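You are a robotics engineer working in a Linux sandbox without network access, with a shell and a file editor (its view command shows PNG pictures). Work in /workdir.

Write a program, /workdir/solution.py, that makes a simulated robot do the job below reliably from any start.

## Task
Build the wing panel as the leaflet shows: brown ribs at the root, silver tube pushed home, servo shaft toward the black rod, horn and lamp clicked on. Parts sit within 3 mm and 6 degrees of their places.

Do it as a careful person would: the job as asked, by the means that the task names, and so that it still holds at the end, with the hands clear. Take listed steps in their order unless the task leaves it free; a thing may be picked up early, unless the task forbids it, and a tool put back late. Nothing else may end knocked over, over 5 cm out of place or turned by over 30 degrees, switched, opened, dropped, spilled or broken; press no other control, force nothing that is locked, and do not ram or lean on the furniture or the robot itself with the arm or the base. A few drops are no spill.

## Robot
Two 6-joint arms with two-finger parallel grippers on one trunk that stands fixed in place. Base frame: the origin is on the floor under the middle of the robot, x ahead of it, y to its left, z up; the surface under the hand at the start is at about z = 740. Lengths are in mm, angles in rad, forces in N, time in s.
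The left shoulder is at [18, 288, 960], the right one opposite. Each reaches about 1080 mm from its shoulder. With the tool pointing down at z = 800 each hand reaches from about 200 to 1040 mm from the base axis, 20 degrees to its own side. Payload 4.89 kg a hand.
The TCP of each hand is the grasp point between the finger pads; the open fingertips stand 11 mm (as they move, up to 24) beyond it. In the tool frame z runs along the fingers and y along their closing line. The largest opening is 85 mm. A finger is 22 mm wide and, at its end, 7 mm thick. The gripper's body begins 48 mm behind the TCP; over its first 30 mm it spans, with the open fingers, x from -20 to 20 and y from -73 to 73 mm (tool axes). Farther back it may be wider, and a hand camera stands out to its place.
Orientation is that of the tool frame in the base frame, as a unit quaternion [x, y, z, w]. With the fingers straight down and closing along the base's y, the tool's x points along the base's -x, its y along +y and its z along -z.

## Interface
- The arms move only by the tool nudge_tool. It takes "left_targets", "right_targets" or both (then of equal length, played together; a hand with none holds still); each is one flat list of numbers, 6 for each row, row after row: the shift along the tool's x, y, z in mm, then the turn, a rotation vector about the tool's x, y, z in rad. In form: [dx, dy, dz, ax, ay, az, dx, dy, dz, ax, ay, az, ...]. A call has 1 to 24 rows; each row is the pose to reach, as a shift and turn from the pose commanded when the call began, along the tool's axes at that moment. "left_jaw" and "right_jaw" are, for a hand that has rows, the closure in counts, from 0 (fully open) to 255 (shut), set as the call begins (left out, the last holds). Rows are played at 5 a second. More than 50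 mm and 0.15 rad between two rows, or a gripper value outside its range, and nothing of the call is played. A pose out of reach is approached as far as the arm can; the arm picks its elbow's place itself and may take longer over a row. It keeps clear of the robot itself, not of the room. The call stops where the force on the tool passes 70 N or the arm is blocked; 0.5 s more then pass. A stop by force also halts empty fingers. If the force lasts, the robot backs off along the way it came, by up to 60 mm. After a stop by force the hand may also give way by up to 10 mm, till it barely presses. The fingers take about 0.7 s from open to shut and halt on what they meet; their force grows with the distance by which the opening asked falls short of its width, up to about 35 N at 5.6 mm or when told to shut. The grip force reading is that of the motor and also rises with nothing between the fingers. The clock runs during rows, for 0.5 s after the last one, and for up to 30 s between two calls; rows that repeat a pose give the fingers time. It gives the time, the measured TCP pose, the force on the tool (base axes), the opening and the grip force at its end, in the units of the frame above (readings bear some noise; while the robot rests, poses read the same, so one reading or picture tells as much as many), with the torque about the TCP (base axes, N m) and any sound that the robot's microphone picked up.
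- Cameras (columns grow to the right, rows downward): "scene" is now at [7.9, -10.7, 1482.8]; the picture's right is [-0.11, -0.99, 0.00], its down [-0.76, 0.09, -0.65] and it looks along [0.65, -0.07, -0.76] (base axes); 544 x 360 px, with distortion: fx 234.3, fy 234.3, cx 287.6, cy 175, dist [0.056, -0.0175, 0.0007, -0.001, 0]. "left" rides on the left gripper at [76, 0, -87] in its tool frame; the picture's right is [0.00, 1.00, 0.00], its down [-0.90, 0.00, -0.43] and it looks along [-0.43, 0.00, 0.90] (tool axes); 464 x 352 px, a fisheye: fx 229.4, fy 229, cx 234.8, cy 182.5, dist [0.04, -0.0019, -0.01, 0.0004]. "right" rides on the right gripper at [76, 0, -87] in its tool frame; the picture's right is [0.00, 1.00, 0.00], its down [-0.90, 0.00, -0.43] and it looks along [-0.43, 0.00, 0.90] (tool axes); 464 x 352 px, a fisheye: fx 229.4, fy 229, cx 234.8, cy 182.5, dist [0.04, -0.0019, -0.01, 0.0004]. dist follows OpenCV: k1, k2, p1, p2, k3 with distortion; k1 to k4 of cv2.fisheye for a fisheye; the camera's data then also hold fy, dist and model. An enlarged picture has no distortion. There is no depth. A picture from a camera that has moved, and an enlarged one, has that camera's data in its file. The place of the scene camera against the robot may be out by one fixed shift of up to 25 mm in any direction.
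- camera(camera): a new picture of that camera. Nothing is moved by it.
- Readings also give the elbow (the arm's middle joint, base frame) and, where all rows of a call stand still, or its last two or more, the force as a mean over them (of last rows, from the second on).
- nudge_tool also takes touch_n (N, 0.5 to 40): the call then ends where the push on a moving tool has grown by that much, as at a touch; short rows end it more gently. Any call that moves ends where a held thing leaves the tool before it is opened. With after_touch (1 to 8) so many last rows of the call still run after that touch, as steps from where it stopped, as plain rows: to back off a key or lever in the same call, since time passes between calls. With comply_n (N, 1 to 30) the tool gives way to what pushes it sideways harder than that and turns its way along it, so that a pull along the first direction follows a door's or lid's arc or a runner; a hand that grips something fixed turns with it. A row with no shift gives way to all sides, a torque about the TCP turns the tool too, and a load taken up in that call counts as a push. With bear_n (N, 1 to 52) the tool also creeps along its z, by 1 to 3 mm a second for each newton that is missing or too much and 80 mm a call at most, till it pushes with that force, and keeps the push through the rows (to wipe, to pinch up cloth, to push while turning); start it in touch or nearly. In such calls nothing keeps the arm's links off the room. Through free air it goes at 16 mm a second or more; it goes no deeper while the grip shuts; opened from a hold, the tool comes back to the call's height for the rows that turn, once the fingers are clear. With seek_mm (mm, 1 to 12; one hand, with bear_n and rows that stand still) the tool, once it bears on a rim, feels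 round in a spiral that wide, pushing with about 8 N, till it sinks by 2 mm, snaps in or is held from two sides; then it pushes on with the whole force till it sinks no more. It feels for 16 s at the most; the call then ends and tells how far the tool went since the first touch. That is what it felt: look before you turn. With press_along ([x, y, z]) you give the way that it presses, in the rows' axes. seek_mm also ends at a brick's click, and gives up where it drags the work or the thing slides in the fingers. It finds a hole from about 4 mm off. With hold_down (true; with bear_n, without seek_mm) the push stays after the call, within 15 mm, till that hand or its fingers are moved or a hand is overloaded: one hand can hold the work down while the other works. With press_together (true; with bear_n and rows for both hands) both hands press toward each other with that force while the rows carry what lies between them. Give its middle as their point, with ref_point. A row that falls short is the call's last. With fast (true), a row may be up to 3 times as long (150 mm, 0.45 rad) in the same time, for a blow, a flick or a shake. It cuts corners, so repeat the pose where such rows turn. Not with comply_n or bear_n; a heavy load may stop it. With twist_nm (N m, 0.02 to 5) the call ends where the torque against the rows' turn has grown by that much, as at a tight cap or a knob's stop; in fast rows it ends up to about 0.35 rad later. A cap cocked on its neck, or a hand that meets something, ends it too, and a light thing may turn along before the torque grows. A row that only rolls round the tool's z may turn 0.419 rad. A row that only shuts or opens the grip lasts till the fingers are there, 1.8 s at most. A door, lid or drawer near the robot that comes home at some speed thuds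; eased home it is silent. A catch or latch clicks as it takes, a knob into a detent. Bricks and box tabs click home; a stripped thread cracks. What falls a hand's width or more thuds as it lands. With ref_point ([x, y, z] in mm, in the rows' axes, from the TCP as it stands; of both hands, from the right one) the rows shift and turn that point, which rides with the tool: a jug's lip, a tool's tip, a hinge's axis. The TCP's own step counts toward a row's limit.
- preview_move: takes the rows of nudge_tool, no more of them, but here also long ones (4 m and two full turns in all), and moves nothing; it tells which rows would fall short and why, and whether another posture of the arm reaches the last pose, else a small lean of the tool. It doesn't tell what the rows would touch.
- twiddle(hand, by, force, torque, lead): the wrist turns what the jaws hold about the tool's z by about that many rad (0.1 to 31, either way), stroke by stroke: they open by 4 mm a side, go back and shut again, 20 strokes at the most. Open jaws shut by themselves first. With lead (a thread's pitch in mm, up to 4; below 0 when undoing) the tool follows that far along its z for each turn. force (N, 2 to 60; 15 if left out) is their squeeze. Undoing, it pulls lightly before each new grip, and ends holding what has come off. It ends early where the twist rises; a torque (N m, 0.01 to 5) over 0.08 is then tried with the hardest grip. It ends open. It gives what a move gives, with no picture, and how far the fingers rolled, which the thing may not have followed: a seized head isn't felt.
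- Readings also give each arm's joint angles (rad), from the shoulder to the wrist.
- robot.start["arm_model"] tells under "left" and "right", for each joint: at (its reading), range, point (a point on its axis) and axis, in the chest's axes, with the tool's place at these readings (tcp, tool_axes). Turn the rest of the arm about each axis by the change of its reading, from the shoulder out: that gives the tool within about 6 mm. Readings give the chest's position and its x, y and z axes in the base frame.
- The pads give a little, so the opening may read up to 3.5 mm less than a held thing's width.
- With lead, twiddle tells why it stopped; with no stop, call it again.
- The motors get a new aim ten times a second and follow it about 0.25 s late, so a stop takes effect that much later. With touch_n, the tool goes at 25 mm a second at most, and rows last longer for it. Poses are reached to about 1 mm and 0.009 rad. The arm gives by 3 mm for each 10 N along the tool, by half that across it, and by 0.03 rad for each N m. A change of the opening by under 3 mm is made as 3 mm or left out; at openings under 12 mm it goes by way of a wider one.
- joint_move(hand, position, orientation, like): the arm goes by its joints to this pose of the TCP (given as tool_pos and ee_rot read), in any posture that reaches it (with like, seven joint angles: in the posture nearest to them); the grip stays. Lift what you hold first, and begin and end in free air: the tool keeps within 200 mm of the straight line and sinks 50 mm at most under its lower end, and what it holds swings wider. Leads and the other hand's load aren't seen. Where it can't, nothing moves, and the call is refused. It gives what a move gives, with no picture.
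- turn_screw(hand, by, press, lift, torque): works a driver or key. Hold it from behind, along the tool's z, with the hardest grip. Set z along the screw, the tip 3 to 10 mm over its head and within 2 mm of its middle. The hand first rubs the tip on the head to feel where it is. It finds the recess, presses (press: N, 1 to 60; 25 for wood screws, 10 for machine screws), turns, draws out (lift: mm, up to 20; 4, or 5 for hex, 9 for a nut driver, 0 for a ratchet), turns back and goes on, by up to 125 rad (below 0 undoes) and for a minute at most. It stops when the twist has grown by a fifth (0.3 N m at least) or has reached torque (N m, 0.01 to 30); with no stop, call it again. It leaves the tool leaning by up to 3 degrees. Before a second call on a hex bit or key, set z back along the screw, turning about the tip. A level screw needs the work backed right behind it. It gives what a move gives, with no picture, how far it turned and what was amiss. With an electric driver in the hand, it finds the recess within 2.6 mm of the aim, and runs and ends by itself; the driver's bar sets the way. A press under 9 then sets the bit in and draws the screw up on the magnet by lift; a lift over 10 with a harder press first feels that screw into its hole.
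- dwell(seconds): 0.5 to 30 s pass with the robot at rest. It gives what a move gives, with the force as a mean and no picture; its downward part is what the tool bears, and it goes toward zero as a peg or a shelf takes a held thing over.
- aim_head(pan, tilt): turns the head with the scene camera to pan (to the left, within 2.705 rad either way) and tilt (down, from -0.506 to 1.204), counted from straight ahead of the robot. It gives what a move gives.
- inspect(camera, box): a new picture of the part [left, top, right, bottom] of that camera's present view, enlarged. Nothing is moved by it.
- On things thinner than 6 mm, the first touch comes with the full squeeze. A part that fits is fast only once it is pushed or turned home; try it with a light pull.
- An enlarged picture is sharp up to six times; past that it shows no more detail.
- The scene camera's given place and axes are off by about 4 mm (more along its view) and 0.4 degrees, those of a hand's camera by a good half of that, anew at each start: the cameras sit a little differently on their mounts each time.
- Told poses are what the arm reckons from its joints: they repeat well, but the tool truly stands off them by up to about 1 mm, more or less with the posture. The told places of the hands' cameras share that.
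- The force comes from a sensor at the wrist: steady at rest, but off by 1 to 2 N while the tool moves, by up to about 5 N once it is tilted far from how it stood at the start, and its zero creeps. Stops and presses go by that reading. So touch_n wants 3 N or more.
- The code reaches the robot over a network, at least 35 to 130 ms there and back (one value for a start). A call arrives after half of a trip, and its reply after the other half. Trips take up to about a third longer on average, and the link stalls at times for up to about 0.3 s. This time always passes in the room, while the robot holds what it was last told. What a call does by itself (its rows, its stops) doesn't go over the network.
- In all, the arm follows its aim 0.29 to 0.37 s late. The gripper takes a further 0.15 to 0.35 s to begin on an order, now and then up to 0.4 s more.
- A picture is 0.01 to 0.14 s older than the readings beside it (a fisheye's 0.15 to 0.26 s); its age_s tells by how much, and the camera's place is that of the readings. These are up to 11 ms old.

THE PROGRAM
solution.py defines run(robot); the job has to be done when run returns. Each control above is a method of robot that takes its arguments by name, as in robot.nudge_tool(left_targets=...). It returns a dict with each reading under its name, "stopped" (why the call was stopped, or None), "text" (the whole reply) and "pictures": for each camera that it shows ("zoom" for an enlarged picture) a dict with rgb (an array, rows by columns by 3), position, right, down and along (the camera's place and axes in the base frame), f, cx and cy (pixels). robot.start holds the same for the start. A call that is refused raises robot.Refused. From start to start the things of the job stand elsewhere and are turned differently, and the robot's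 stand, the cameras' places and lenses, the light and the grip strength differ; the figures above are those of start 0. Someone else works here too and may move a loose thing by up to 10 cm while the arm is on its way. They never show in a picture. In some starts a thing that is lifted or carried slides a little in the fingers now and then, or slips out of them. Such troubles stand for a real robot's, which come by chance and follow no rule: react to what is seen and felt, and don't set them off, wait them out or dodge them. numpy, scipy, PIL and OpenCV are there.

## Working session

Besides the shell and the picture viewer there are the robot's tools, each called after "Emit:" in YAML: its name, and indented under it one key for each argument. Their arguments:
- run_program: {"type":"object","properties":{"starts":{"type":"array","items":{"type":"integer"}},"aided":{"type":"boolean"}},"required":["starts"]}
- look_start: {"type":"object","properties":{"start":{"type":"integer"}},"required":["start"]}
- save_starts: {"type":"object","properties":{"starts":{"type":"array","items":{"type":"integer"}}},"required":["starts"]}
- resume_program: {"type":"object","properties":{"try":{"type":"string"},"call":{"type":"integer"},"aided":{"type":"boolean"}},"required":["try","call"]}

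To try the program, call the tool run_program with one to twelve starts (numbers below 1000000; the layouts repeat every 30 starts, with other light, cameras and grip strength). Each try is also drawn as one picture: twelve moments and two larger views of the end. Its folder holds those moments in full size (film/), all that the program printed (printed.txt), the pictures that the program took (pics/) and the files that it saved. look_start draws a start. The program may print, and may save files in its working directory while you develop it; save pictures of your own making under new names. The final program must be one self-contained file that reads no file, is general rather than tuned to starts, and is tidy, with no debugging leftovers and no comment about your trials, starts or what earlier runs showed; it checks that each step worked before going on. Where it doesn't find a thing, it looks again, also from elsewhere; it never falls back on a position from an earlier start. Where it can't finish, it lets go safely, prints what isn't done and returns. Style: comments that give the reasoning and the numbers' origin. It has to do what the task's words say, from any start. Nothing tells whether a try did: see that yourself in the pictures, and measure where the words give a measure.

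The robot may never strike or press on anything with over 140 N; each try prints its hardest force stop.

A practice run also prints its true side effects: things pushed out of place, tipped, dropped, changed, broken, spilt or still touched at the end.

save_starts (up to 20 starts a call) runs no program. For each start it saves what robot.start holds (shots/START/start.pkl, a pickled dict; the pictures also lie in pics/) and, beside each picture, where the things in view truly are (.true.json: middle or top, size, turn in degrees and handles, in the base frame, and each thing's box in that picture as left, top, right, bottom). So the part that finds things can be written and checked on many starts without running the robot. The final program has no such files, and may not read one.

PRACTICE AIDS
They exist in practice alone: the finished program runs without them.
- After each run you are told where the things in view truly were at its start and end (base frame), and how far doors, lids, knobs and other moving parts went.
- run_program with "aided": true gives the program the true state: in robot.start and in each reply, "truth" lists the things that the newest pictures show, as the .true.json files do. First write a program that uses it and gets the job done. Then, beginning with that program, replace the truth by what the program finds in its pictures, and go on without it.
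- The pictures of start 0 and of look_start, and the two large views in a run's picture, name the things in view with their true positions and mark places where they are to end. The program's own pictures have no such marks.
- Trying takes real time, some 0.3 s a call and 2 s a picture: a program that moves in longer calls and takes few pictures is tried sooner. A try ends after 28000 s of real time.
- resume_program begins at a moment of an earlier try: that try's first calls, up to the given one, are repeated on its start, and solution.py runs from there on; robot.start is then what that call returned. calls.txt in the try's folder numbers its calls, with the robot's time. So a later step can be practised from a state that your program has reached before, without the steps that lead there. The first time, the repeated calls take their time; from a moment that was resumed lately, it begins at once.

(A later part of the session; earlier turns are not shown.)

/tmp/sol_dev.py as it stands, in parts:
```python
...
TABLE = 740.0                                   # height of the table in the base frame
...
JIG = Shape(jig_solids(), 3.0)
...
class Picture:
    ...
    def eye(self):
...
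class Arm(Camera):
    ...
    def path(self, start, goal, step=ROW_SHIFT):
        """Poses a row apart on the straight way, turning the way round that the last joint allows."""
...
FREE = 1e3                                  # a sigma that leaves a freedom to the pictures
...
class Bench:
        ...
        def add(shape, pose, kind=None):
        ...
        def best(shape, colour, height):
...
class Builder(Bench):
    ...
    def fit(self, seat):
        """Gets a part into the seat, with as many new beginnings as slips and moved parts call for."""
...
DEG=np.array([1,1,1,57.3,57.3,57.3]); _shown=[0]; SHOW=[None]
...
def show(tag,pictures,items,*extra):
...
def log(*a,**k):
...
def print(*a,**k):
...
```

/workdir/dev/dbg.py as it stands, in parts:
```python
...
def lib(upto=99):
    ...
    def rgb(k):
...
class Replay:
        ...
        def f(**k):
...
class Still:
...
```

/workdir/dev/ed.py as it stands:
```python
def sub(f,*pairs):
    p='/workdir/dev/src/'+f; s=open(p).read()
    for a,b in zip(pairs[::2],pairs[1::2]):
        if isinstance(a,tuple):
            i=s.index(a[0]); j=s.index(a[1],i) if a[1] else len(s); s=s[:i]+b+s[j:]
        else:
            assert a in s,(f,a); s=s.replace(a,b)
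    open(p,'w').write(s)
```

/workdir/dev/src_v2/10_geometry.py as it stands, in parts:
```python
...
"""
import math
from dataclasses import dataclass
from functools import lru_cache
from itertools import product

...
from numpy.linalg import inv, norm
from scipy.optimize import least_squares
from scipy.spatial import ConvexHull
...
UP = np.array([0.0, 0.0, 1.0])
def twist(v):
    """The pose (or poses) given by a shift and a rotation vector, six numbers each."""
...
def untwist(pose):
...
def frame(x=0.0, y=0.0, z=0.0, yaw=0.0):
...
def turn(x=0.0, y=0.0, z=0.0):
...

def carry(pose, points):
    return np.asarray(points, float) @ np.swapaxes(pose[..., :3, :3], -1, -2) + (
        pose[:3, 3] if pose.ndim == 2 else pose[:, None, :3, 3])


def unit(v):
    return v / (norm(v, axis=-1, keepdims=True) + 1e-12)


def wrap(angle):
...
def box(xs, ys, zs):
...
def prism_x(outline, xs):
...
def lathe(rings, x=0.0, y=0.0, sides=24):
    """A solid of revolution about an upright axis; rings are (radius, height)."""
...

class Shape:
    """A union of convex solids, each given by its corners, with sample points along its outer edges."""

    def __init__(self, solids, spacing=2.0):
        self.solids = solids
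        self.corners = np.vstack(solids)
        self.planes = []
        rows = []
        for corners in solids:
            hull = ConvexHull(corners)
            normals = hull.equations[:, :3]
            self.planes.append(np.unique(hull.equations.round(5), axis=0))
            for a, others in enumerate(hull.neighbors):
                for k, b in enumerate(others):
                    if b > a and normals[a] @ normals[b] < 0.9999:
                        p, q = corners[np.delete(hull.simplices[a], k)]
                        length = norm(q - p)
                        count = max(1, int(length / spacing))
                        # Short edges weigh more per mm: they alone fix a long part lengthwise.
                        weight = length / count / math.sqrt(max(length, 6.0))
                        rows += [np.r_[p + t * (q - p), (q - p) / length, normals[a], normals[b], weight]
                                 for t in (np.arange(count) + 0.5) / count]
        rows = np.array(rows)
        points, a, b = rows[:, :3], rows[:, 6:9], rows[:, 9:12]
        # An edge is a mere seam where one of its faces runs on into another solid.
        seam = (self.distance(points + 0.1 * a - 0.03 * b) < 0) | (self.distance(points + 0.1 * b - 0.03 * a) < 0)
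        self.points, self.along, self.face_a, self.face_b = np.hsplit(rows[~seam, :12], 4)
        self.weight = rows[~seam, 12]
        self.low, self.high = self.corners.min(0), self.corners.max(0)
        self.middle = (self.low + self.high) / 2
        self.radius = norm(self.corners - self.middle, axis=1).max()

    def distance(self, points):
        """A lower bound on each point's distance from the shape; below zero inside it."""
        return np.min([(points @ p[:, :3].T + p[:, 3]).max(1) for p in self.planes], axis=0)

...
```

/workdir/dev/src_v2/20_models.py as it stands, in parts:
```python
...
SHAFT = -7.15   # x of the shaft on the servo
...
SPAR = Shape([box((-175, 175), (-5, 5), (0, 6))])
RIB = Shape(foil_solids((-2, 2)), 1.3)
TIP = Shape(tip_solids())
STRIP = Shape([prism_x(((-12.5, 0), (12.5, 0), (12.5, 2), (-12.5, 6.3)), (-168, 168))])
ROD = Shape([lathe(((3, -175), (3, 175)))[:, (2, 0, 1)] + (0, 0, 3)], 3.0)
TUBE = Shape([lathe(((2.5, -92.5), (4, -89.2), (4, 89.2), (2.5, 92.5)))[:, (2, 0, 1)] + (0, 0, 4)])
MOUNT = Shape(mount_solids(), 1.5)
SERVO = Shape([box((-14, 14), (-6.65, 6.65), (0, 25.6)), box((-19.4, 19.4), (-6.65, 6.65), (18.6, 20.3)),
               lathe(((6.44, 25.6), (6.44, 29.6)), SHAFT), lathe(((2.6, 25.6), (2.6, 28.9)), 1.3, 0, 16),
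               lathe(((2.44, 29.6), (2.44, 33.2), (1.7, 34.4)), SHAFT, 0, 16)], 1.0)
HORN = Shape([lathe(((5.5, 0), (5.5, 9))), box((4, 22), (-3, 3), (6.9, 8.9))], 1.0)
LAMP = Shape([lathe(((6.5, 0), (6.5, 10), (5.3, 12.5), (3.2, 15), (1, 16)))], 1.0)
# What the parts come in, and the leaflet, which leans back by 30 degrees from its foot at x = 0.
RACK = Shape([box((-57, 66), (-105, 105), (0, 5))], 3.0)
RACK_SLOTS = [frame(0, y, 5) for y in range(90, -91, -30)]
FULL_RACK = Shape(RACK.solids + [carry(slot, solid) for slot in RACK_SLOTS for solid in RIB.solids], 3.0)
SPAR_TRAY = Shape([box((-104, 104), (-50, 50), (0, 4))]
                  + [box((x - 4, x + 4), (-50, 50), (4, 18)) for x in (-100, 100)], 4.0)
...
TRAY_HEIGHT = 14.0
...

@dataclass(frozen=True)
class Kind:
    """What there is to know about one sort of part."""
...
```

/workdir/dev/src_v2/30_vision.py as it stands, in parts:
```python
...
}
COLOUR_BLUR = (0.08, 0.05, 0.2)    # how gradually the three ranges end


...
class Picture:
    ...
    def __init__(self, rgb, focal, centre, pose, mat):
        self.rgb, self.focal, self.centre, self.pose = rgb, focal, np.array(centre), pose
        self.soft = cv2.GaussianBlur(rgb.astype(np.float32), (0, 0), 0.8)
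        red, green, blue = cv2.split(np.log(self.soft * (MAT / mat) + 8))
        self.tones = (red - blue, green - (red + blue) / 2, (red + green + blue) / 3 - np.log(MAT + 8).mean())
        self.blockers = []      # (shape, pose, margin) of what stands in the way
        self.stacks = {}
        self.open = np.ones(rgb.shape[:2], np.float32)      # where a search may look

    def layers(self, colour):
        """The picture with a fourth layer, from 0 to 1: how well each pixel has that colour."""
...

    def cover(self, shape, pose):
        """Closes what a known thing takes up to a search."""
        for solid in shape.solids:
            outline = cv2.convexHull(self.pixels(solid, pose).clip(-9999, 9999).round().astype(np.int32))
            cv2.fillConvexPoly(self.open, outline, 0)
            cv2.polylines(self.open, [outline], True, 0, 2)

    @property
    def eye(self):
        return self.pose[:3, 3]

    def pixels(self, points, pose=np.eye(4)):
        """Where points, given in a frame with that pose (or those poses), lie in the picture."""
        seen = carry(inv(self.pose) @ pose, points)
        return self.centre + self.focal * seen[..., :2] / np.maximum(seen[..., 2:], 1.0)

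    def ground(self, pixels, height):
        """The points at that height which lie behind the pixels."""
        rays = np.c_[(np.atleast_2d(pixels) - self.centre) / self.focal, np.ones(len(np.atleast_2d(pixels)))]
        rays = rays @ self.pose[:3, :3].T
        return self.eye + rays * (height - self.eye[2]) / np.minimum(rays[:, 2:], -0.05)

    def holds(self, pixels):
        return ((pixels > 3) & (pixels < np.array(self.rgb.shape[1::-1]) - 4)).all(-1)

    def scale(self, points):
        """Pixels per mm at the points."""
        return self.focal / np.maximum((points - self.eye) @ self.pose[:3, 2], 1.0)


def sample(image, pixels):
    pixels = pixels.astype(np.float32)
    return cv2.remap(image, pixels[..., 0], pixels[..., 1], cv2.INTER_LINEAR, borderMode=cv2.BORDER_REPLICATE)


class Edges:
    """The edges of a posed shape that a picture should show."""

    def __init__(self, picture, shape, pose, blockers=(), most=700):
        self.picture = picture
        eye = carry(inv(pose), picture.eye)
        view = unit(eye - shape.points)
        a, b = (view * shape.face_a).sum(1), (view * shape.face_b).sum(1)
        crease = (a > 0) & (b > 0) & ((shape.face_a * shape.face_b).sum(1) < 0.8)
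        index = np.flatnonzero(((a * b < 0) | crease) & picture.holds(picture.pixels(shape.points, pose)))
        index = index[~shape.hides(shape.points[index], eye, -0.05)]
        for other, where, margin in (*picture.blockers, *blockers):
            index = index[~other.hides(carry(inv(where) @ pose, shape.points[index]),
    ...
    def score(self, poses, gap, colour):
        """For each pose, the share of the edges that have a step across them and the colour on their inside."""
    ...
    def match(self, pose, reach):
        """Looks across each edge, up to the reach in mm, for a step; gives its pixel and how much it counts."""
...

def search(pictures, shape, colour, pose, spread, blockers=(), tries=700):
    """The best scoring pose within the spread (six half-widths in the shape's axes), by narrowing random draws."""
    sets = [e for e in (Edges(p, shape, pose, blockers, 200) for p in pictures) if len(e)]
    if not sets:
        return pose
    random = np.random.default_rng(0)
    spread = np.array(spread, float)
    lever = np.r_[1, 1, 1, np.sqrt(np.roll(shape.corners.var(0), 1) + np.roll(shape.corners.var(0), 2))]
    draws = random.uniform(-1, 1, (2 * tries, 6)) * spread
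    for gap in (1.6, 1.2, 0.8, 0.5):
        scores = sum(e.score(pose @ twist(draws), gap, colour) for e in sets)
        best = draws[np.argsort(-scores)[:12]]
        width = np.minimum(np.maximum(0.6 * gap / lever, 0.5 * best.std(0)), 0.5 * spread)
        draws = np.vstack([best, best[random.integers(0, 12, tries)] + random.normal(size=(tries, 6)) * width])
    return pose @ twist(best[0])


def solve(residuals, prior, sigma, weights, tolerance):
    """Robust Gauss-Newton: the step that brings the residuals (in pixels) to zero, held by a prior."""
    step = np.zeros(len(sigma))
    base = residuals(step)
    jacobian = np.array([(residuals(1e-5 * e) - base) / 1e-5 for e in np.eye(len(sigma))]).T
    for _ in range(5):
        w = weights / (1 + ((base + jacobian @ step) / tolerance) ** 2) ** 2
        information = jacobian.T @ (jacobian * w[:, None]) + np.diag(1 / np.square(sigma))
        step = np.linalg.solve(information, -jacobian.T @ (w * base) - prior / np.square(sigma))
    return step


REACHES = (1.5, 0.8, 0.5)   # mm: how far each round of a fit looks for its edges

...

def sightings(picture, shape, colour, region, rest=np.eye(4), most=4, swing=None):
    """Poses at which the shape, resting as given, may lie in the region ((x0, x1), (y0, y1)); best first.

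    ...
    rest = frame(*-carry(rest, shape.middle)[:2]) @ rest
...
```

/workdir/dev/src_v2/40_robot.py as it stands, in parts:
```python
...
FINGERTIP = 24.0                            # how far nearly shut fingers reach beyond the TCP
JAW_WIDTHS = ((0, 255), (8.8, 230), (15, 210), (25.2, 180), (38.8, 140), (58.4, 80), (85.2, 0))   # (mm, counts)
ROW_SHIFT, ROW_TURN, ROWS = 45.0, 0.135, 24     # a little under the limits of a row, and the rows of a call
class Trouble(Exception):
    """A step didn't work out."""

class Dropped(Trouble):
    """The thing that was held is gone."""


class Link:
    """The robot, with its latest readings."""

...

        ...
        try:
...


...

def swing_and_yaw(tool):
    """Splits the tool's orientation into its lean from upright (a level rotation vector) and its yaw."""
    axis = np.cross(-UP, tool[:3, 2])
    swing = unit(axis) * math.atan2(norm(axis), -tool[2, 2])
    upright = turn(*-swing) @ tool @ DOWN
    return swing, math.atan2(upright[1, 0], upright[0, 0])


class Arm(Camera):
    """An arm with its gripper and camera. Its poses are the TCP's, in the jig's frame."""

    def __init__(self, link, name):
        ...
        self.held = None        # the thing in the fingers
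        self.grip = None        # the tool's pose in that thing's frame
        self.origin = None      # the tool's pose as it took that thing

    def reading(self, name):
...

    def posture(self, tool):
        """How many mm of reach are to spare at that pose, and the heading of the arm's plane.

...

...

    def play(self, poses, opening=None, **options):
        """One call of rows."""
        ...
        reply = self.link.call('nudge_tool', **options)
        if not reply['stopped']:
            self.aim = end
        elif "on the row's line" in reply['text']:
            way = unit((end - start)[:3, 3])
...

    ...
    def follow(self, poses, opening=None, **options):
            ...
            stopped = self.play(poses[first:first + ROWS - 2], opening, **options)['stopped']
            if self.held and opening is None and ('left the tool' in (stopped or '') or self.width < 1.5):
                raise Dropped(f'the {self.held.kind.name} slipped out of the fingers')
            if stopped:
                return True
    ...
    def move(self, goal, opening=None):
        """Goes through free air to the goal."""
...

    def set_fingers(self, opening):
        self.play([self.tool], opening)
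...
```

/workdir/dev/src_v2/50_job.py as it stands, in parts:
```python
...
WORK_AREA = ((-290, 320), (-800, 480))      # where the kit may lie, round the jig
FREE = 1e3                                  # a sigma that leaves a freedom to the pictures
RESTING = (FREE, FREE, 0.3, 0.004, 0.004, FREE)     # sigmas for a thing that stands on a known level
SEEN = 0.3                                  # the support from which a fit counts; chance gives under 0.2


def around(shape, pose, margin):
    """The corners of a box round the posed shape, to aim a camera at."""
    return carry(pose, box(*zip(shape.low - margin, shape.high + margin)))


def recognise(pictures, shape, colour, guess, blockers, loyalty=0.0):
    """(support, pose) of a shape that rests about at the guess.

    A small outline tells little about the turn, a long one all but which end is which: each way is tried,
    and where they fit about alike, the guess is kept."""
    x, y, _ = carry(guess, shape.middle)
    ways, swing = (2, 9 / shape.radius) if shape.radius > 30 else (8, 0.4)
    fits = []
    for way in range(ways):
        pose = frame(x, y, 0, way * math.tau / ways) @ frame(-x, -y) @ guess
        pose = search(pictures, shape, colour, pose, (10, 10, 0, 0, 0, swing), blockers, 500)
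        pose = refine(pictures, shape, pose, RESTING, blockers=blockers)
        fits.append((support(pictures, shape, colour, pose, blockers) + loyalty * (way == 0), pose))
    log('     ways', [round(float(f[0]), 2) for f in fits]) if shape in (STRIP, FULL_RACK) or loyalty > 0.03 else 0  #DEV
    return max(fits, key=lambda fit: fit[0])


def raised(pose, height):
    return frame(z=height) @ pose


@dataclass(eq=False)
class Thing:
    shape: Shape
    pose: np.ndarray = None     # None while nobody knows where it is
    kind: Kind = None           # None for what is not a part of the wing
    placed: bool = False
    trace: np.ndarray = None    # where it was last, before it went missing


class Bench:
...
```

View /tmp/m.png

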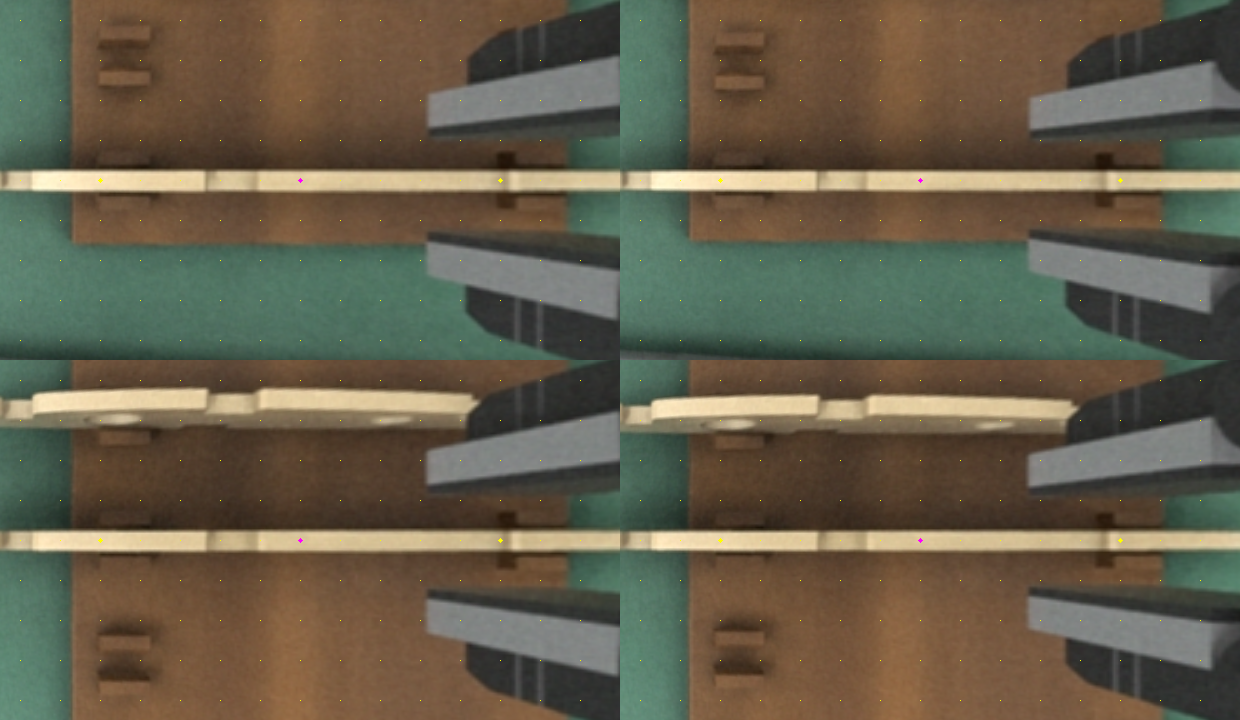

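```bash
cd /workdir; cat > /tmp/e.py <<'E'
import sys; sys.path.insert(0,'/workdir/dev')
from ed import sub
sub('10_geometry.py',
"import math\nfrom dataclasses import dataclass\nfrom functools import lru_cache\nfrom itertools import product",
"import heapq\nimport math\nfrom dataclasses import dataclass, replace\nfrom functools import cached_property, lru_cache\nfrom itertools import islice, product",
"def carry(pose, points):",'''def shifted(pose, way):
    return frame(*way) @ pose


def raised(pose, height):
    return frame(z=height) @ pose


def pivoted(pose, pivot, rotation):
    """The pose after a turn, given as a rotation vector, about a fixed point."""
    return twist([*pivot, *rotation]) @ frame(*-pivot) @ pose


def arc(start, end):
    """The rotation vector that takes one direction to another by the shortest way."""
    axis = np.cross(start, end) + (1e-9, 0, 0)
    return unit(axis) * math.atan2(norm(axis), start @ end)


def slant(pose):
    """How far the pose's z is from upright."""
    return math.acos(np.clip(pose[2, 2], -1, 1))


def carry(pose, points):''',
"keepdims=True) + 1e-12)","keepdims=True) + 1e-15)",
('class Shape:','        self.planes = []'),'''class Shape:
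    """A union of convex solids, each given by its corners, with sample points along its outer edges.

    A white spot is a point that shows white whatever the colour of the rest."""

    def __init__(self, solids, spacing=2.0, white_spot=None):
        self.solids, self.white_spot = solids, white_spot
        self.corners = np.vstack(solids)
''',
"    def distance(self, points):",'''    @cached_property
    def skin(self):
        """Points strewn evenly over the surface, and their normals, each as long as the area that it stands for."""
        hulls = [ConvexHull(corners) for corners in self.solids]
        triangles = np.vstack([hull.points[hull.simplices] for hull in hulls])
        areas = norm(np.cross(*(triangles[:, k] - triangles[:, 0] for k in (1, 2))), axis=1) / 2
        count = 360
        drawn = np.searchsorted(np.cumsum(areas), (np.arange(count) + 0.5) / count * areas.sum())
        points = np.einsum('nk,nkd->nd', np.random.default_rng(0).dirichlet((1, 1, 1), count), triangles[drawn])
        normals = np.vstack([hull.equations[:, :3] for hull in hulls])[drawn]
        outer = self.distance(points + 0.05 * normals) > 0
        return points[outer], normals[outer] * areas.sum() / count

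    @cached_property
    def balance(self):
        """The centre of weight, and the facets that the shape can lie on."""
        volumes = [ConvexHull(corners).volume for corners in self.solids]
        centre = np.average([(corners.min(0) + corners.max(0)) / 2 for corners in self.solids], 0, volumes)
        return centre, ConvexHull(self.corners).equations

    def settle(self, pose):
        """The pose in which the shape comes to rest on the table: it tips onto the facet under its weight."""
        centre, facets = self.balance
        for _ in range(12):
            depths = -(facets @ (*centre, 1)) / np.maximum(facets[:, :3] @ -pose[2, :3], 1e-6)
            pose = pivoted(pose, carry(pose, centre), arc(pose[:3, :3] @ facets[depths.argmin(), :3], -UP))
        return raised(pose, -self.bottom(pose))

    def bottom(self, pose):
        return carry(pose, self.corners)[:, 2].min()

    def top(self, pose):
        return carry(pose, self.corners)[:, 2].max()

    def distance(self, points):''')

sub('20_models.py',
"(1.7, 34.4)), SHAFT, 0, 16)], 1.0)","(1.7, 34.4)), SHAFT, 0, 16)], 1.0, (SHAFT, 0, 33))",
('RACK = Shape(','SPAR_TRAY ='),'''RACK_BASE = box((-57, 66), (-105, 105), (0, 5))
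RACK_SLOTS = [frame(0, y, 5) for y in range(90, -91, -30)]
RACK = Shape([RACK_BASE] + [carry(slot, box((x - 6, x + 6), (2.8 * side, 6.7 * side), (0, 6)))
                            for slot, x, side in product(RACK_SLOTS, (-45, 55), (1, -1))], 3.0)
FULL_RACK = Shape([RACK_BASE] + [carry(slot, solid) for slot in RACK_SLOTS for solid in RIB.solids], 3.0)
''',
('@dataclass(frozen=True)\nclass Kind:',None),'''# ------------------------------------------------------------------------------------------------- grips

DOWN = np.diag([-1.0, 1.0, -1.0, 1.0])      # the tool with its fingers down, closing along y, its camera toward -x
PAD = 11.0                                  # half the width of a finger
ACROSS, LENGTHWISE, EDGEWISE = np.eye(4), frame(yaw=math.pi / 2), turn(x=math.pi / 2)   # closing along y, x, z


def fingertip(width):
    """How far the fingers reach beyond the TCP at that opening; they swing on 57 mm links."""
    return math.sqrt(57 ** 2 - (width / 2 - 6.3) ** 2) - 32.8


@lru_cache(None)
def gripper(width, whole=True):
    """The gripper at that opening, in the tool's frame: body, pads, links and knuckles; whole, with camera and wrist."""
    half, tip = width / 2, fingertip(width)
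    solids = [box((-38, 38), (-42, 42), (-150, -70))]
    solids += [box((38, 98), (-24, 24), (-125, -72)), lathe(((60, -150), (60, -300)), sides=8)] * whole
    for side in (1, -1):
        link = ((half + 7.5, tip - 6), (half + 16.5, tip - 16), (half + 20, tip - 40), (half + 7.5, tip - 40))
        knuckle = ((half + 2, tip - 38), (half + 24, tip - 38), (max(half + 31, 58), -62), (max(half + 31, 58), -78),
                   (8, -78))
        solids += [box((-PAD, PAD), (half * side, (half + 7.5) * side), (tip - 38, tip)),
                   prism_x(np.array(link) * (side, 1), (-8, 8)), prism_x(np.array(knuckle) * (side, 1), (-20, 20))]
    return Shape(solids, 4.0)


@dataclass(frozen=True, eq=False)
class Grip:
    tool: np.ndarray        # the tool's pose in the part's frame
    contact: np.ndarray     # the place between the pads, in the tool's frame; the part can pivot about its y
    width: float
    cost: float             # about 1 for each thing that makes the grip less sure
    fitting: bool           # whether the part can go into the wing with it


def grips(shape, closing, places, leans, depths, fitting=False, offsets=(0,), camera_sides=(0, math.pi)):
    """Grips on the places (x, z) of a shape, the first place being the best.

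    The tool leans about the closing line, and the place lies so deep between the pads and so far off their middle."""
    found = []
    for (rank, (x, z)), lean, side, depth, offset in product(enumerate(places), leans, camera_sides, depths, offsets):
        contact = frame(x, 0, z) @ closing
        tips = contact @ turn(y=lean) @ frame(yaw=side) @ DOWN @ frame(offset, 0, depth)
        points = carry(inv(tips), np.vstack([shape.points, shape.skin[0]]))
        between = points[(abs(points[:, 0]) < PAD) & (points[:, 2] < 0) & (points[:, 2] > -38), 1]
        width = np.ptp(between)
        tool = tips @ frame(0, between.min() + width / 2, -fingertip(width))
        cost = 0.3 * rank + 3 * (1 / depth - 1 / depths[0]) + abs(offset) / 6
        found.append(Grip(tool, inv(tool) @ contact, width, cost, fitting))
    return found


@dataclass(frozen=True, eq=False)
class Kind:
    """What there is to know about one sort of part."""
    name: str
    shape: Shape
    colour: str
    shelf: float                        # the height at which it is laid out
    grips: list
    likenesses: tuple = (np.eye(4),)    # turns after which it is the same part
    axis: tuple = None                  # a point and the direction of the line that it is round about


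def at(xs, z):
    return [(x, z) for x in xs]


def rolled(angle, z):
    return frame(z=z) @ turn(x=angle) @ frame(z=-z)


# With its fitting grips a part is taken as it is laid out. The others set it right after a fall: a long part is
# handed to the other hand, and a small one turns by a quarter as the tool swings from one side to the other.
STEEP = (0, -0.2, 0.2, -0.4, 0.4)
EITHER_FACE = (0, -0.35, 0.35, math.pi, math.pi - 0.35, math.pi + 0.35)
ALL_ROUND = np.arange(24) * math.tau / 24
CORNERS = (0, -5, 5, -8.5, 8.5)     # close to the table, a leaning tool gets at a small part only with a corner
END_FOR_END = (np.eye(4), frame(yaw=math.pi))
GAPS = (6.5, 51.5, -51)             # where the fingers on a long part pass between ribs, saddles and rests
ANYWHERE = (0, 30, -30, 60, -60, 90, -90, 120, -120, 150, -150)


def foil_grips(shape, z, depths):
    """By the faces, or by top and bottom, preferably where those run nearly parallel."""
    return (grips(shape, ACROSS, at((0, -10, 10, 25, -30, 40, -48), z), STEEP, (9, 5), True)
            + grips(shape, ACROSS, at((-25, 0, 25, -50, 50), 10), (-0.7, 0.7, *EITHER_FACE[3:]), (7, 1))
            + grips(shape, EDGEWISE, at((-25, -10, -42, 12, 42, -58, 58), 10), EITHER_FACE, depths))


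def small_grips(shape, z, lengthwise_place):
    """From all round, with either closing line that lets the part turn upright."""
    return (grips(shape, ACROSS, [(0, z)], ALL_ROUND, (5, 2.7), offsets=CORNERS)
            + grips(shape, LENGTHWISE, [lengthwise_place], ALL_ROUND, (5, 2.7), offsets=CORNERS))


SPRUCE_SPAR = Kind('spar', SPAR, 'spruce', TRAY_HEIGHT,
                   grips(SPAR, ACROSS, at(GAPS, 3), STEEP, (4.5, 2.5, 1.2), True)
                   + grips(SPAR, ACROSS, at(ANYWHERE, 3), (0, -0.6, 0.6), (4.5, 2))
                   + grips(SPAR, EDGEWISE, at(ANYWHERE, 3), (0,), (6, 3.5)),
                   tuple(end @ rolled(angle, 3) for angle in (0, math.pi) for end in END_FOR_END))
BROWN_RIB = Kind('brown rib', RIB, 'brown', 5.0, foil_grips(RIB, 19, (7, 3, 1.2)))
BALSA_RIB = replace(BROWN_RIB, name='balsa rib', colour='balsa')
WING_TIP = Kind('wing tip', TIP, 'white', 0.0, foil_grips(TIP, 17, (8, 3)))
EDGE_STRIP = Kind('trailing edge', STRIP, 'balsa', TRAY_HEIGHT,
                  grips(STRIP, ACROSS, at((-44.5, 46, -20, 20), 2), STEEP, (4, 1.4), True)
                  + grips(STRIP, ACROSS, at(ANYWHERE, 2), (0, -0.6, 0.6, math.pi), (4, 1.4))
                  + grips(STRIP, EDGEWISE, at(ANYWHERE, 2), (0, math.pi), (8,)))
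CARBON_ROD = Kind('black rod', ROD, 'black', TRAY_HEIGHT,
                  grips(ROD, ACROSS, at(GAPS, 3), STEEP, (4, 2.2), True)
                  + grips(ROD, ACROSS, at(ANYWHERE, 3), (0, -0.6, 0.6), (4, 2.2)),
                  END_FOR_END, ((0, 0, 3), (1, 0, 0)))
# The tube is taken by the end that stays outside the wing, with the tool leaning back so far that the hand's camera
# sees the other end and the hole that it has to enter.
SILVER_TUBE = Kind('silver tube', TUBE, 'silver', TRAY_HEIGHT,
                   grips(TUBE, ACROSS, at((84,), 4), (0.75, 0.6), (5, 2.7), True, camera_sides=(0,))
                   + grips(TUBE, ACROSS, at(ANYWHERE[:5], 4), (0, -0.6, 0.6), (5, 2.7)),
                   tuple(end @ rolled(angle, 4) for angle in (0, -0.3, 0.3) for end in END_FOR_END),
                   ((0, 0, 4), (1, 0, 0)))
SERVO_MOUNT = Kind('servo mount', MOUNT, 'orange', 0.0,
                   grips(MOUNT, ACROSS, at((0, -8, 8), 9), STEEP, (6,), True) + small_grips(MOUNT, 7, (0, 10)))
# The servo is taken above the mount's rim.
AILERON_SERVO = Kind('servo', SERVO, 'grey', 0.0,
                     grips(SERVO, ACROSS, at((-3, -7, 3), 25), STEEP, (3.5,), True) + small_grips(SERVO, 19.5, (0, 19.5)))
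SERVO_HORN = Kind('horn', HORN, 'white', 0.0,
                  grips(HORN, ACROSS, at((0,), 4.5), STEEP, (2.7,), True, (0, -4, 4, -7, 7))
                  + small_grips(HORN, 4.5, (0, 7.9)))
RED_LAMP = Kind('lamp', LAMP, 'red', 0.0,
                grips(LAMP, ACROSS, at((0,), 5), STEEP, (3,), True, (0, -5, 5))
                + grips(LAMP, ACROSS, at((0,), 6), ALL_ROUND, (2.7, 1.5), offsets=CORNERS),
                tuple(frame(yaw=angle) for angle in ALL_ROUND[::2]), ((0, 0, 0), (0, 0, 1)))
''')
E
python /tmp/e.py; python - <<'E'
import sys,time; sys.path.insert(0,'dev')
from dbg import *
t=time.time(); S=lib(20); print(time.time()-t)
for k,v in vars(S).items():
    if isinstance(v,S.Kind):
        print(k,len(v.grips),sorted({round(g.width,1) for g in v.grips if g.fitting}),sorted({round(g.width) for g in v.grips if not g.fitting}))
        rests=[v.shape.settle(S.turn(*a)) for a in ((0,0,0),(1.57,0,0),(-1.57,0,0),(0,1.57,0),(0,-1.57,0),(3.14,0,0))]
        print('   ',[r[2,:3].round(2).tolist() for r in rests])
g=S.SILVER_TUBE.grips[0]; print(g.tool)
E
```

```text
1.141765832901001
SPRUCE_SPAR 266 [np.float64(10.0)] [6, 10]
    [[0.0, 0.0, 1.0], [0.0, 1.0, -0.0], [0.0, -1.0, 0.0], [-1.0, 0.0, 0.0], [1.0, 0.0, 0.0], [0.0, -0.0, -1.0]]
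BROWN_RIB 492 [np.float64(4.0)] [4, 16, 17, 19, 26, 27, 28]
    [[0.0, 0.0, 1.0], [0.0, 1.0, -0.0], [0.0, -1.0, 0.0], [-0.13, 0.0, -0.99], [-0.07, 0.0, -1.0], [-0.07, -0.0, -1.0]]
BALSA_RIB 492 [np.float64(4.0)] [4, 16, 17, 19, 26, 27, 28]
    [[0.0, 0.0, 1.0], [0.0, 1.0, -0.0], [0.0, -1.0, 0.0], [-0.13, 0.0, -0.99], [-0.07, 0.0, -1.0], [-0.07, -0.0, -1.0]]
WING_TIP 408 [np.float64(22.0)] [16, 17, 18, 19, 20, 21, 22, 26, 27, 28, 31, 32, 33, 34]
    [[0.0, 0.0, 1.0], [0.0, 1.0, -0.0], [0.0, -1.0, 0.0], [-0.08, 0.69, -0.72], [-0.08, 0.69, -0.72], [-0.08, 0.69, -0.72]]
EDGE_STRIP 300 [np.float64(25.0)] [5, 6, 25]
    [[0.0, 0.0, 1.0], [0.0, 1.0, -0.0], [0.0, -0.17, -0.99], [-1.0, 0.0, 0.0], [1.0, 0.0, 0.0], [0.0, -0.17, -0.99]]
CARBON_ROD 192 [np.float64(6.0)] [6]
    [[0.0, 0.13, 0.99], [0.0, 0.99, 0.13], [0.0, -0.99, 0.13], [-1.0, 0.0, 0.0], [1.0, 0.0, 0.0], [0.0, 0.13, -0.99]]
SILVER_TUBE 64 [np.float64(8.0)] [8]
    [[0.0, -0.13, 0.99], [0.0, 0.99, 0.13], [0.0, -0.99, 0.13], [-1.0, 0.0, 0.0], [1.0, 0.0, 0.0], [0.0, 0.13, -0.99]]
SERVO_MOUNT 990 [np.float64(23.2)] [23, 57, 66]
    [[0.0, 0.0, 1.0], [0.0, 1.0, -0.0], [0.0, -1.0, 0.0], [-1.0, 0.0, 0.0], [0.0, 0.0, 1.0], [-0.05, -0.0, -1.0]]
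AILERON_SERVO 990 [np.float64(13.3)] [13, 39]
    [[0.0, 0.0, 1.0], [0.0, 1.0, -0.0], [0.0, -1.0, 0.0], [-0.96, 0.0, 0.28], [0.96, 0.0, 0.28], [-0.41, -0.0, -0.91]]
SERVO_HORN 1010 [np.float64(11.0)] [11, 27, 28]
    [[0.0, 0.0, 1.0], [-0.11, 0.99, -0.0], [-0.11, -0.99, 0.0], [-0.0, 0.0, 1.0], [0.99, 0.13, -0.0], [0.0, -0.0, -1.0]]
RED_LAMP 510 [np.float64(13.0)] [13]
    [[0.0, 0.0, 1.0], [-0.13, 0.99, -0.0], [0.13, -0.99, 0.0], [-0.99, 0.13, -0.0], [0.99, 0.13, -0.0], [0.0, -0.0, -1.0]]
[[-0.73  0.   -0.68 97.06]
 [ 0.    1.    0.    0.  ]
 [ 0.68  0.   -0.73 18.01]
 [ 0.    0.    0.    1.  ]]
```

```bash
cd /workdir; cat > /tmp/e.py <<'E'
import sys; sys.path.insert(0,'/workdir/dev')
from ed import sub
sub('10_geometry.py',"from scipy.optimize import","from scipy import ndimage\nfrom scipy.optimize import")
sub('30_vision.py',
"        self.stacks = {}\n","        self.stacks = {}\n        self.depth = self.evidence = None\n",
"    @property\n    def eye(self):",'''    def faces(self, blockers):
        """For each pixel, the depth and the number of the nearest face of the known things."""
        size = np.array(self.rgb.shape[1::-1])
        depth, numbers, count = np.full(size[::-1], 1e4, np.float32), np.zeros(size[::-1], int), 1
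        for shape, pose, margin in blockers:
            view = inv(pose) @ self.pose
            for solid, planes in zip(shape.solids, shape.planes):
                at = self.pixels(solid, pose)
                (left, top), (right, bottom) = np.clip([at.min(0) - 9, at.max(0) + 9], 0, size).astype(int)
                rows, columns = np.mgrid[top:bottom, left:right]
                rays = np.dstack([columns - self.centre[0], rows - self.centre[1], np.full(rows.shape, self.focal)])
                slopes = rays.astype(np.float32) @ (planes[:, :3] @ view[:3, :3] / self.focal).T.astype(np.float32)
                cuts = (margin - planes @ view[:, 3]).astype(np.float32) / np.where(slopes == 0, 1e-9, slopes)
                entries = np.where(slopes < 0, cuts, 0)
                window = np.s_[top:bottom, left:right]
                nearer = entries.max(2) < np.minimum(np.where(slopes < 0, 1e4, cuts).min(2), depth[window])
                depth[window][nearer] = entries.max(2)[nearer]
                numbers[window][nearer] = count + entries.argmax(2)[nearer]
                count += len(planes)
        return depth, numbers

    def weigh(self, colour, blockers):
        """Works out how far each pixel speaks for or against a part of that colour in front of the known things.

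        The colour counts only where the face that is known to be there, give or take two pixels, looks different."""
        self.depth, numbers = self.faces([*self.blockers, *blockers])
        present, numbers = np.unique(numbers, return_inverse=True)
        numbers = numbers.reshape(self.depth.shape)
        tones = np.dstack(self.tones) / np.array(FACE_SPREAD, np.float32)
        usual = np.array([ndimage.median(tone, numbers, np.arange(len(present))) for tone in cv2.split(tones)]).T
        usual = usual.astype(np.float32)[numbers]
        change = np.min([((tones - np.roll(usual, shift, (0, 1))) ** 2).sum(2)
                         for shift in product((-2, 0, 2), repeat=2)], axis=0)
        like = self.layers(colour)[..., 3] * np.maximum(self.open, self.depth < 1e4)
        self.evidence = like * (1 - np.exp(-change)) - 0.6 * (1 - like)

    def votes(self, points, poses):
        """The evidence at points in those poses; none where they are hidden or out of the picture."""
        seen = carry(inv(self.pose) @ poses, points)
        at = self.centre + self.focal * seen[..., :2] / np.maximum(seen[..., 2:], 1.0)
        return sample(self.evidence, at) * (seen[..., 2] < sample(self.depth, at) + 3) * self.holds(at)

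    @property
    def eye(self):''',
"COLOUR_BLUR = (0.08, 0.05, 0.2)    # how gradually the three ranges end","""COLOUR_BLUR = (0.08, 0.05, 0.2)     # how gradually the three ranges end
FACE_SPREAD = (0.15, 0.07, 0.35)    # how much the three vary over one face, by grain and shadows""",
('def search(pictures','def solve('),'',
('REACHES = ','def sightings('),'''FREE = 1e3                  # a sigma that leaves a freedom to the pictures
REACHES = (1.5, 0.8, 0.5)   # mm: how far each round of a fit looks for its edges
SEEN = 0.3                  # the support from which a fit counts; chance gives under 0.2


class Matcher:
    """Fits a shape of some colour to pictures.

    Its six freedoms are the shifts along and the turns about the axes, which are a pose in the shape's frame."""

    def __init__(self, pictures, shape, colour, blockers=(), axes=np.eye(4)):
        self.pictures, self.shape, self.colour, self.blockers, self.axes = pictures, shape, colour, blockers, axes
        spreads = (carry(inv(axes), shape.corners) ** 2).mean(0)
        self.levers = np.r_[1, 1, 1, np.sqrt(spreads.sum() - spreads)]      # mm that each freedom moves the shape

    def about(self, axes):
        return Matcher(self.pictures, self.shape, self.colour, self.blockers, axes)

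    def level(self, pose):
        """The matcher whose axes stand upright in the middle of the shape when that has the pose."""
        heading = math.atan2(pose[1, 0], pose[0, 0])
        return self.about(inv(pose) @ frame(*carry(pose, self.shape.middle), heading))

    def moved(self, pose, steps):
        return pose @ self.axes @ twist(steps) @ inv(self.axes)

    def edges(self, pose, most=700):
        return [e for e in (Edges(p, self.shape, pose, self.blockers, most) for p in self.pictures) if len(e)]

    def search(self, pose, spread, tries=700):
        """The best scoring pose within the spread (six half-widths), by narrowing random draws."""
        sets = self.edges(pose, 200)
        if not sets:
            return pose
        random = np.random.default_rng(0)
        spread = np.array(spread, float)
        draws = random.uniform(-1, 1, (2 * tries, 6)) * spread
        for gap in (1.6, 1.2, 0.8, 0.5):
            scores = sum(e.score(self.moved(pose, draws), gap, self.colour) for e in sets)
            best = draws[np.argsort(-scores)[:12]]
            width = np.minimum(np.maximum(0.6 * gap / self.levers, 0.5 * best.std(0)), 0.5 * spread)
            draws = np.vstack([best, best[random.integers(0, 12, tries)] + random.normal(size=(tries, 6)) * width])
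        return self.moved(pose, best[0])

    def refine(self, pose, sigma, prior=None, reaches=REACHES):
        """Fits the edges closely; sigma says how far each freedom may stray from the prior pose."""
        prior = pose if prior is None else prior
        sets = self.edges(pose)
        for reach in reaches if sets else ():
            found = [e.match(pose, reach) for e in sets]

            def residuals(step):
                return np.concatenate([((e.picture.pixels(e.points, self.moved(pose, step)) - at) * e.out).sum(1)
                                       for e, (at, _) in zip(sets, found)])

            # Close up, it is no longer the pixels that limit a fit but the model, which is good to some 0.3 mm.
            weights = np.concatenate([e.weight * trust / (1 + (0.3 * e.scale) ** 2)
                                      for e, (_, trust) in zip(sets, found)])
            tolerance = np.concatenate([np.maximum(0.6 * reach * e.scale, 1.0) for e in sets])
            strayed = untwist(inv(prior @ self.axes) @ pose @ self.axes)
            pose = self.moved(pose, solve(residuals, strayed, np.array(sigma), weights, tolerance))
        return pose

    def support(self, pose):
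        """How well the pictures bear the pose out, from 0 to about 0.8."""
        sets = self.edges(pose)
        share = sum(e.score(pose[None], 0.5, self.colour)[0] for e in sets) / (sum(e.weight.sum() for e in sets) + 3.0)
        for picture in self.pictures if self.shape.white_spot else ():
            at = picture.pixels([[self.shape.white_spot]], pose)
            share += 0.12 * sample(picture.layers('white'), at)[0, 0, 3] / len(self.pictures)
        return share

    def confirm(self, expected, sigma, spread, reaches=REACHES):
        """(support, pose) of a shape that should be within sigma of the expected pose.

        Among many edges some other pose always fits a little, so one within the spread must fit clearly better."""
        near = self.refine(expected, sigma, None, reaches)
        far = self.refine(self.search(expected, spread), np.add(sigma, spread), expected)
        fits = [(self.support(pose), pose) for pose in (near, far)]
        log('     near', round(fits[0][0], 2), untwist(inv(expected) @ near) * DEG, 'far', round(fits[1][0], 2), untwist(inv(expected) @ far) * DEG)  #DEV
        show('anchor' if self.shape is JIG else 'confirm', self.pictures, [(self.shape, near, self.blockers), (self.shape, far, self.blockers)], self.colour, expected, sigma, spread, self.axes)  #DEV
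        return fits[int(fits[1][0] > 1.05 * fits[0][0] + 0.03)]

    def slide(self, pose, spread):
        """(support, pose) of a shape that has kept its height and its lean, but may be off by that spread."""
        level = self.level(pose)
        pose = level.search(pose, (spread, spread, 0, 0, 0, min(0.4, spread / self.shape.radius)), 500)
        pose = level.refine(pose, (FREE, FREE, 0.3, 0.004, 0.004, FREE))
        return self.support(pose), pose

    def recognise(self, guess, loyalty=0.0):
        """(support, pose) of a shape that rests about at the guess.

        A small outline tells little about the turn, a long one all but which end is which: each way is tried,
        and where they fit alike to within the loyalty, the guess is kept."""
        ways = 2 if self.shape.radius > 30 else 8
        fits = [self.slide(pivoted(guess, carry(guess, self.shape.middle), UP * way * math.tau / ways), 10)
                for way in range(ways)]
        log('     ways', [round(float(f[0]), 2) for f in fits]) if self.shape in (STRIP, FULL_RACK) or loyalty > 0.03 else 0  #DEV
        return max(fits, key=lambda fit: fit[0] + loyalty * (fit is fits[0]))

    def coverage(self, poses):
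        """For each pose, the evidence under the shape's outlines, as a share of a middling outline's area."""
        points, normals = self.shape.skin
        sunk = poses[:, 2, :3] @ points.T + poses[:, 2, 3:] < -1.5
        total = 0
        for picture in self.pictures:
            views = unit(carry(inv(poses), picture.eye[None])[:, 0] - self.shape.middle)
            total += (np.where(sunk, -1, picture.votes(points, poses)) * np.maximum(views @ normals.T, 0)).sum(1)
        return total / (len(self.pictures) * norm(normals, axis=1).sum() / 4)

    def gather(self, poses, first_step, keep):
        """Lets each pose climb to where it covers the most evidence; gives the best few that differ."""
        random = np.random.default_rng(0)
        centred = self.about(frame(*self.shape.middle))
        scale = np.r_[1 + np.ptp(self.shape.corners, axis=0) / 100, 1 / centred.levers[3:]]
        for step in np.geomspace(first_step, 0.3, 14):
            steps = random.normal(size=(len(poses), 30, 6)) * step * scale * (random.random((len(poses), 30, 6)) < 0.5)
            steps[:, 0] = 0
            draws = centred.moved(np.repeat(poses, 30, axis=0), steps.reshape(-1, 6))
            scores = self.coverage(draws).reshape(-1, 30)
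            poses = draws[np.arange(len(poses)) * 30 + scores.argmax(1)]
        return self.distinct(poses, scores.max(1), keep)

    def distinct(self, poses, scores, keep):
        """The best poses, leaving out those that put the shape's corners nearly where a better one does."""
        corners = carry(poses, box(*zip(self.shape.low, self.shape.high)))
        chosen = []
        while len(chosen) < keep and scores.max() > -FREE:
            chosen.append(scores.argmax())
            scores = np.where(norm(corners - corners[chosen[-1]], axis=2).max(1) < 6, -FREE, scores)
        return poses[chosen]

    def proposals(self, spot):
        """Poses through the space near the spot that two pictures or more take for the part."""
        shape, random, count = self.shape, np.random.default_rng(0), 6000
        cell = 2.5 if shape.radius > 50 else 1.5
        sides = np.arange(-shape.radius - 60, shape.radius + 60, cell)
        layer = np.dstack([*np.meshgrid(sides + spot[0], sides + spot[1]), np.zeros((len(sides),) * 2)])
        cells, heats = [], []
        for height in np.arange(1, 85, cell):
            heat = sum(picture.votes(layer, frame(z=height)) for picture in self.pictures)
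            cells.append(layer[heat > 1.2] + height * UP)
            heats.append(np.exp(2 * heat[heat > 1.2]))
        cells, heats = np.vstack(cells), np.concatenate(heats)
        if len(cells) < 8:
            return None
        # Two cells far apart, but within the shape's length, tell the way that a long shape runs.
        a, b = cells[random.choice(len(cells), (2, 3 * count), p=heats / heats.sum())]
        spans = norm(b - a, axis=1)
        pairs = np.argsort(np.where(spans < 2 * shape.radius, -spans, 0))[:count]
        a, b, slack = a[pairs], b[pairs], np.maximum(shape.radius - spans[pairs, None] / 2, 0)
        if shape.radius > 50:
            x, y, z = unit(b - a).T
            angles = np.c_[np.arctan2(y, x), -np.arcsin(z), random.uniform(0, math.tau, count)]
            middles = (a + b) / 2 + unit(b - a) * slack * random.uniform(-1, 1, (count, 1))
        else:
            # A small shape mostly lies square on one of its sides.
            angles = random.uniform(0, math.tau, (count, 3))
            angles[::2, 1:] = (angles[::2, 1:] / (math.pi / 2)).round() * math.pi / 2
            middles = (a + b) / 2
        return twist(np.c_[middles, Rotation.from_euler('ZYX', angles).as_rotvec()]) @ frame(*-shape.middle)

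    def discover(self, spot):
        """(support, pose) of a shape that lies anyhow near the spot; the pictures must have been weighed.

        Its colour tells the place, and its edges tell which of the ways that cover much the same is the true one."""
        shape = self.shape
        poses = self.proposals(spot)
        if poses is None:
            return 0, None
        poses = self.gather(self.distinct(poses, self.coverage(poses), 30), 5.0, 3)
        turns = Rotation.create_group('O').as_rotvec()
        turns = turns[(abs(twist(np.c_[0 * turns, turns])[:, 0, 0]) > 0.5) | (shape.radius < 30)]
        centred = self.about(frame(*shape.middle))
        poses = self.gather(np.vstack([centred.moved(pose, np.c_[0 * turns, turns]) for pose in poses]), 3.0, 8)
        fits = []
        for pose in poses:
            pose = centred.refine(centred.search(pose, 2.5 / centred.levers, 300), 3 / centred.levers)
            fits.append((self.support(pose), pose, 0))
            # Lying on the table is both likely and exact, so it gets the benefit of the doubt.
            lying = shape.settle(pose)
            if norm(carry(pose, shape.corners) - carry(lying, shape.corners), axis=1).max() < 7:
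                fits.append((*self.slide(lying, 3), 0.06))
        scores = [seen + bonus + 0.5 * self.coverage(pose[None])[0] - self.oddness(pose) for seen, pose, bonus in fits]
        seen, pose, _ = fits[np.argmax(scores)]
        log('     fits', [(round(s, 2), round(f[0], 2)) for s, f in sorted(zip(scores, fits), key=lambda v: -v[0])[:5]], 'cover', round(self.coverage(pose[None])[0], 2), 'odd', round(self.oddness(pose), 2))  #DEV
        return seen * (self.coverage(pose[None])[0] > 0.2), pose

    def oddness(self, pose):
        """A penalty for a pose that floats or sinks into something."""
        room = self.shape.bottom(pose)
        for shape, where, _ in self.blockers:
            room = shape.gap(self.shape, inv(where) @ pose, min(room, 8))
        return 0.04 * max(0, abs(room) - 1.5)


''')
sub('40_robot.py',
('DOWN = np.diag','JAW_WIDTHS ='),'',
('class Dropped(Trouble)','class Link:'),'',
('@lru_cache(None)\ndef gripper','def swing_and_yaw'),'',
"""    axis = np.cross(-UP, tool[:3, 2])
    swing = unit(axis) * math.atan2(norm(axis), -tool[2, 2])
""","    swing = arc(-UP, tool[:3, 2])\n",
"""        self.grip = None        # the tool's pose in that thing's frame
        self.origin = None      # the tool's pose as it took that thing
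""","        self.grip = None        # how they hold it\n",
('    def posture(self, tool):','    def play('),'''    @property
    def load(self):
        """The pose of the held thing."""
        return self.tool @ inv(self.grip.tool)

    def posture(self, tool):
        """The arm at that pose: mm of reach to spare, the heading of its plane, the last joint's angle, and the
        height of the forearm's end.

        From the arm's model: the shoulder's axes cross at (60, 420, 960), the wrist is 242 mm behind the TCP and
        133 mm beside the arm's plane, a 100 mm link leads to it, and the two long links span 817 mm."""
        pose = self.jig @ tool
        across, _, along = pose[:3, :3].T
        wrist = pose[:3, 3] - 242 * along - (60, 420 * self.side, 960)
        heading = math.atan2(wrist[1], wrist[0]) + self.side * math.asin(133 / max(norm(wrist[:2]), 133))
        ahead = np.array([math.cos(heading), math.sin(heading), 0])
        link = unit(UP * (along @ ahead) - ahead * along[2])
        end = wrist - 100 * link
        roll = math.atan2(-link @ pose[:3, 1], -link @ across)
        return Posture(817 - math.hypot(end @ ahead, end[2]), heading, roll, end[2] + 960 - TABLE)

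    def reaches(self, tool):
        """The last joint ends at 3.05 rad, and the forearm's end must pass over what lies on the table."""
        posture = self.posture(tool)
        return posture.spare > 6 and abs(posture.roll) < 2.85 and posture.height > 125

    def strain(self, tool):
        """A cost, from 0 to about 1, for poses near the ends of the arm's range."""
        posture = self.posture(tool)
        return 0.1 * abs(posture.roll) + max(0, 1 - posture.spare / 30)

    def pulled_in(self, tool):
        """The pose, shifted toward the shoulder as far as the reach calls for."""
        while self.posture(tool).spare < 8:
            heading = self.posture(tool).heading
            tool = frame(-5 * math.cos(heading), -5 * math.sin(heading)) @ tool
        return tool

    def path(self, start, goal, step=ROW_SHIFT):
        """Poses a row apart on the straight way, turning the way round that the last joint allows."""
        ends = []
        for pose in (start, goal):
            swing, yaw = swing_and_yaw(pose)
            _, heading, roll, _ = self.posture(pose)
            ends.append(np.r_[pose[:3, 3], swing, heading + roll + wrap(yaw - heading - roll)])
        change = ends[1] - ends[0]
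        count = max(1, math.ceil(max(norm(change[:3]) / step, (norm(change[3:6]) + abs(change[6])) / ROW_TURN)))
        return [twist(v[:6]) @ frame(yaw=v[6]) @ DOWN for v in np.linspace(*ends, count + 1)[1:]]

''',
"class Arm(Camera):","Posture = namedtuple('Posture', 'spare heading roll height')\n\n\nclass Arm(Camera):",
"""            if self.held and opening is None and ('left the tool' in (stopped or '') or self.width < 1.5):
                raise Dropped(f'the {self.held.kind.name} slipped out of the fingers')
""","""            if self.held and ('left the tool' in (stopped or '') or self.width < max(1.5, self.grip.width - 8)):
                part, self.held = self.held, None
                log('   DROP at', untwist(self.load) * DEG, 'width', self.width, 'call', self.link.robot.n)  #DEV
                part.lose(self.load)
                raise Trouble(f'the {part.kind.name} slipped out of the fingers')
""",
"""        if not reply['stopped']:
            self.aim = end
""","""        if not reply['stopped'] and 'bear_n' not in options:
            self.aim = end
""",
"""    def set_fingers(self, opening):""","""    def back_off(self, distance):
        self.move(self.pulled_in(self.tool @ frame(z=-distance)))

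    def set_fingers(self, opening):""")
sub('10_geometry.py',"from dataclasses import","from collections import namedtuple\nfrom dataclasses import")
E
python /tmp/e.py; python - <<'E'
import sys,time; sys.path.insert(0,'dev')
from dbg import *
S=lib(40)
class L: robot=Still(0); reply=robot.start
a=S.Arm(L,'left'); r=np.random.default_rng(0)
for k in range(4):
    T=S.frame(600,100,60,r.uniform(-3,3))@S.DOWN@S.turn(*r.uniform(-.5,.5,2))
    p=a.posture(T); pose=a.jig@T; ahead=np.array([np.cos(p.heading),np.sin(p.heading),0]); w=S.unit(np.cross(pose[:3,2],np.cross(S.UP,ahead)))
    print(p, np.arctan2(np.cross(w,pose[:3,0])@pose[:3,2],-w@pose[:3,0]), S.wrap(S.swing_and_yaw(pose)[1]-p.heading))
E
```

```text
Posture(spare=258.8170135671319, heading=-0.5077451681385773, roll=1.3612890947231635, height=np.float64(283.1955101457593)) 1.3612890947231635 1.3295152921409112
Posture(spare=307.6206163121413, heading=-0.5112838884328939, roll=-2.41456827789361, height=np.float64(260.65588101188837)) -2.41456827789361 -2.3895502982291044
Posture(spare=345.6060804960049, heading=-0.2511981282363284, roll=0.9046248424632688, height=np.float64(280.21906205125424)) 0.9046248424632687 0.8910127828906527
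Posture(spare=166.24579484314347, heading=-0.45179731484318264, roll=-3.1349194774236597, height=np.float64(308.3067564837884)) -3.13491947742366 3.062231857431386
```

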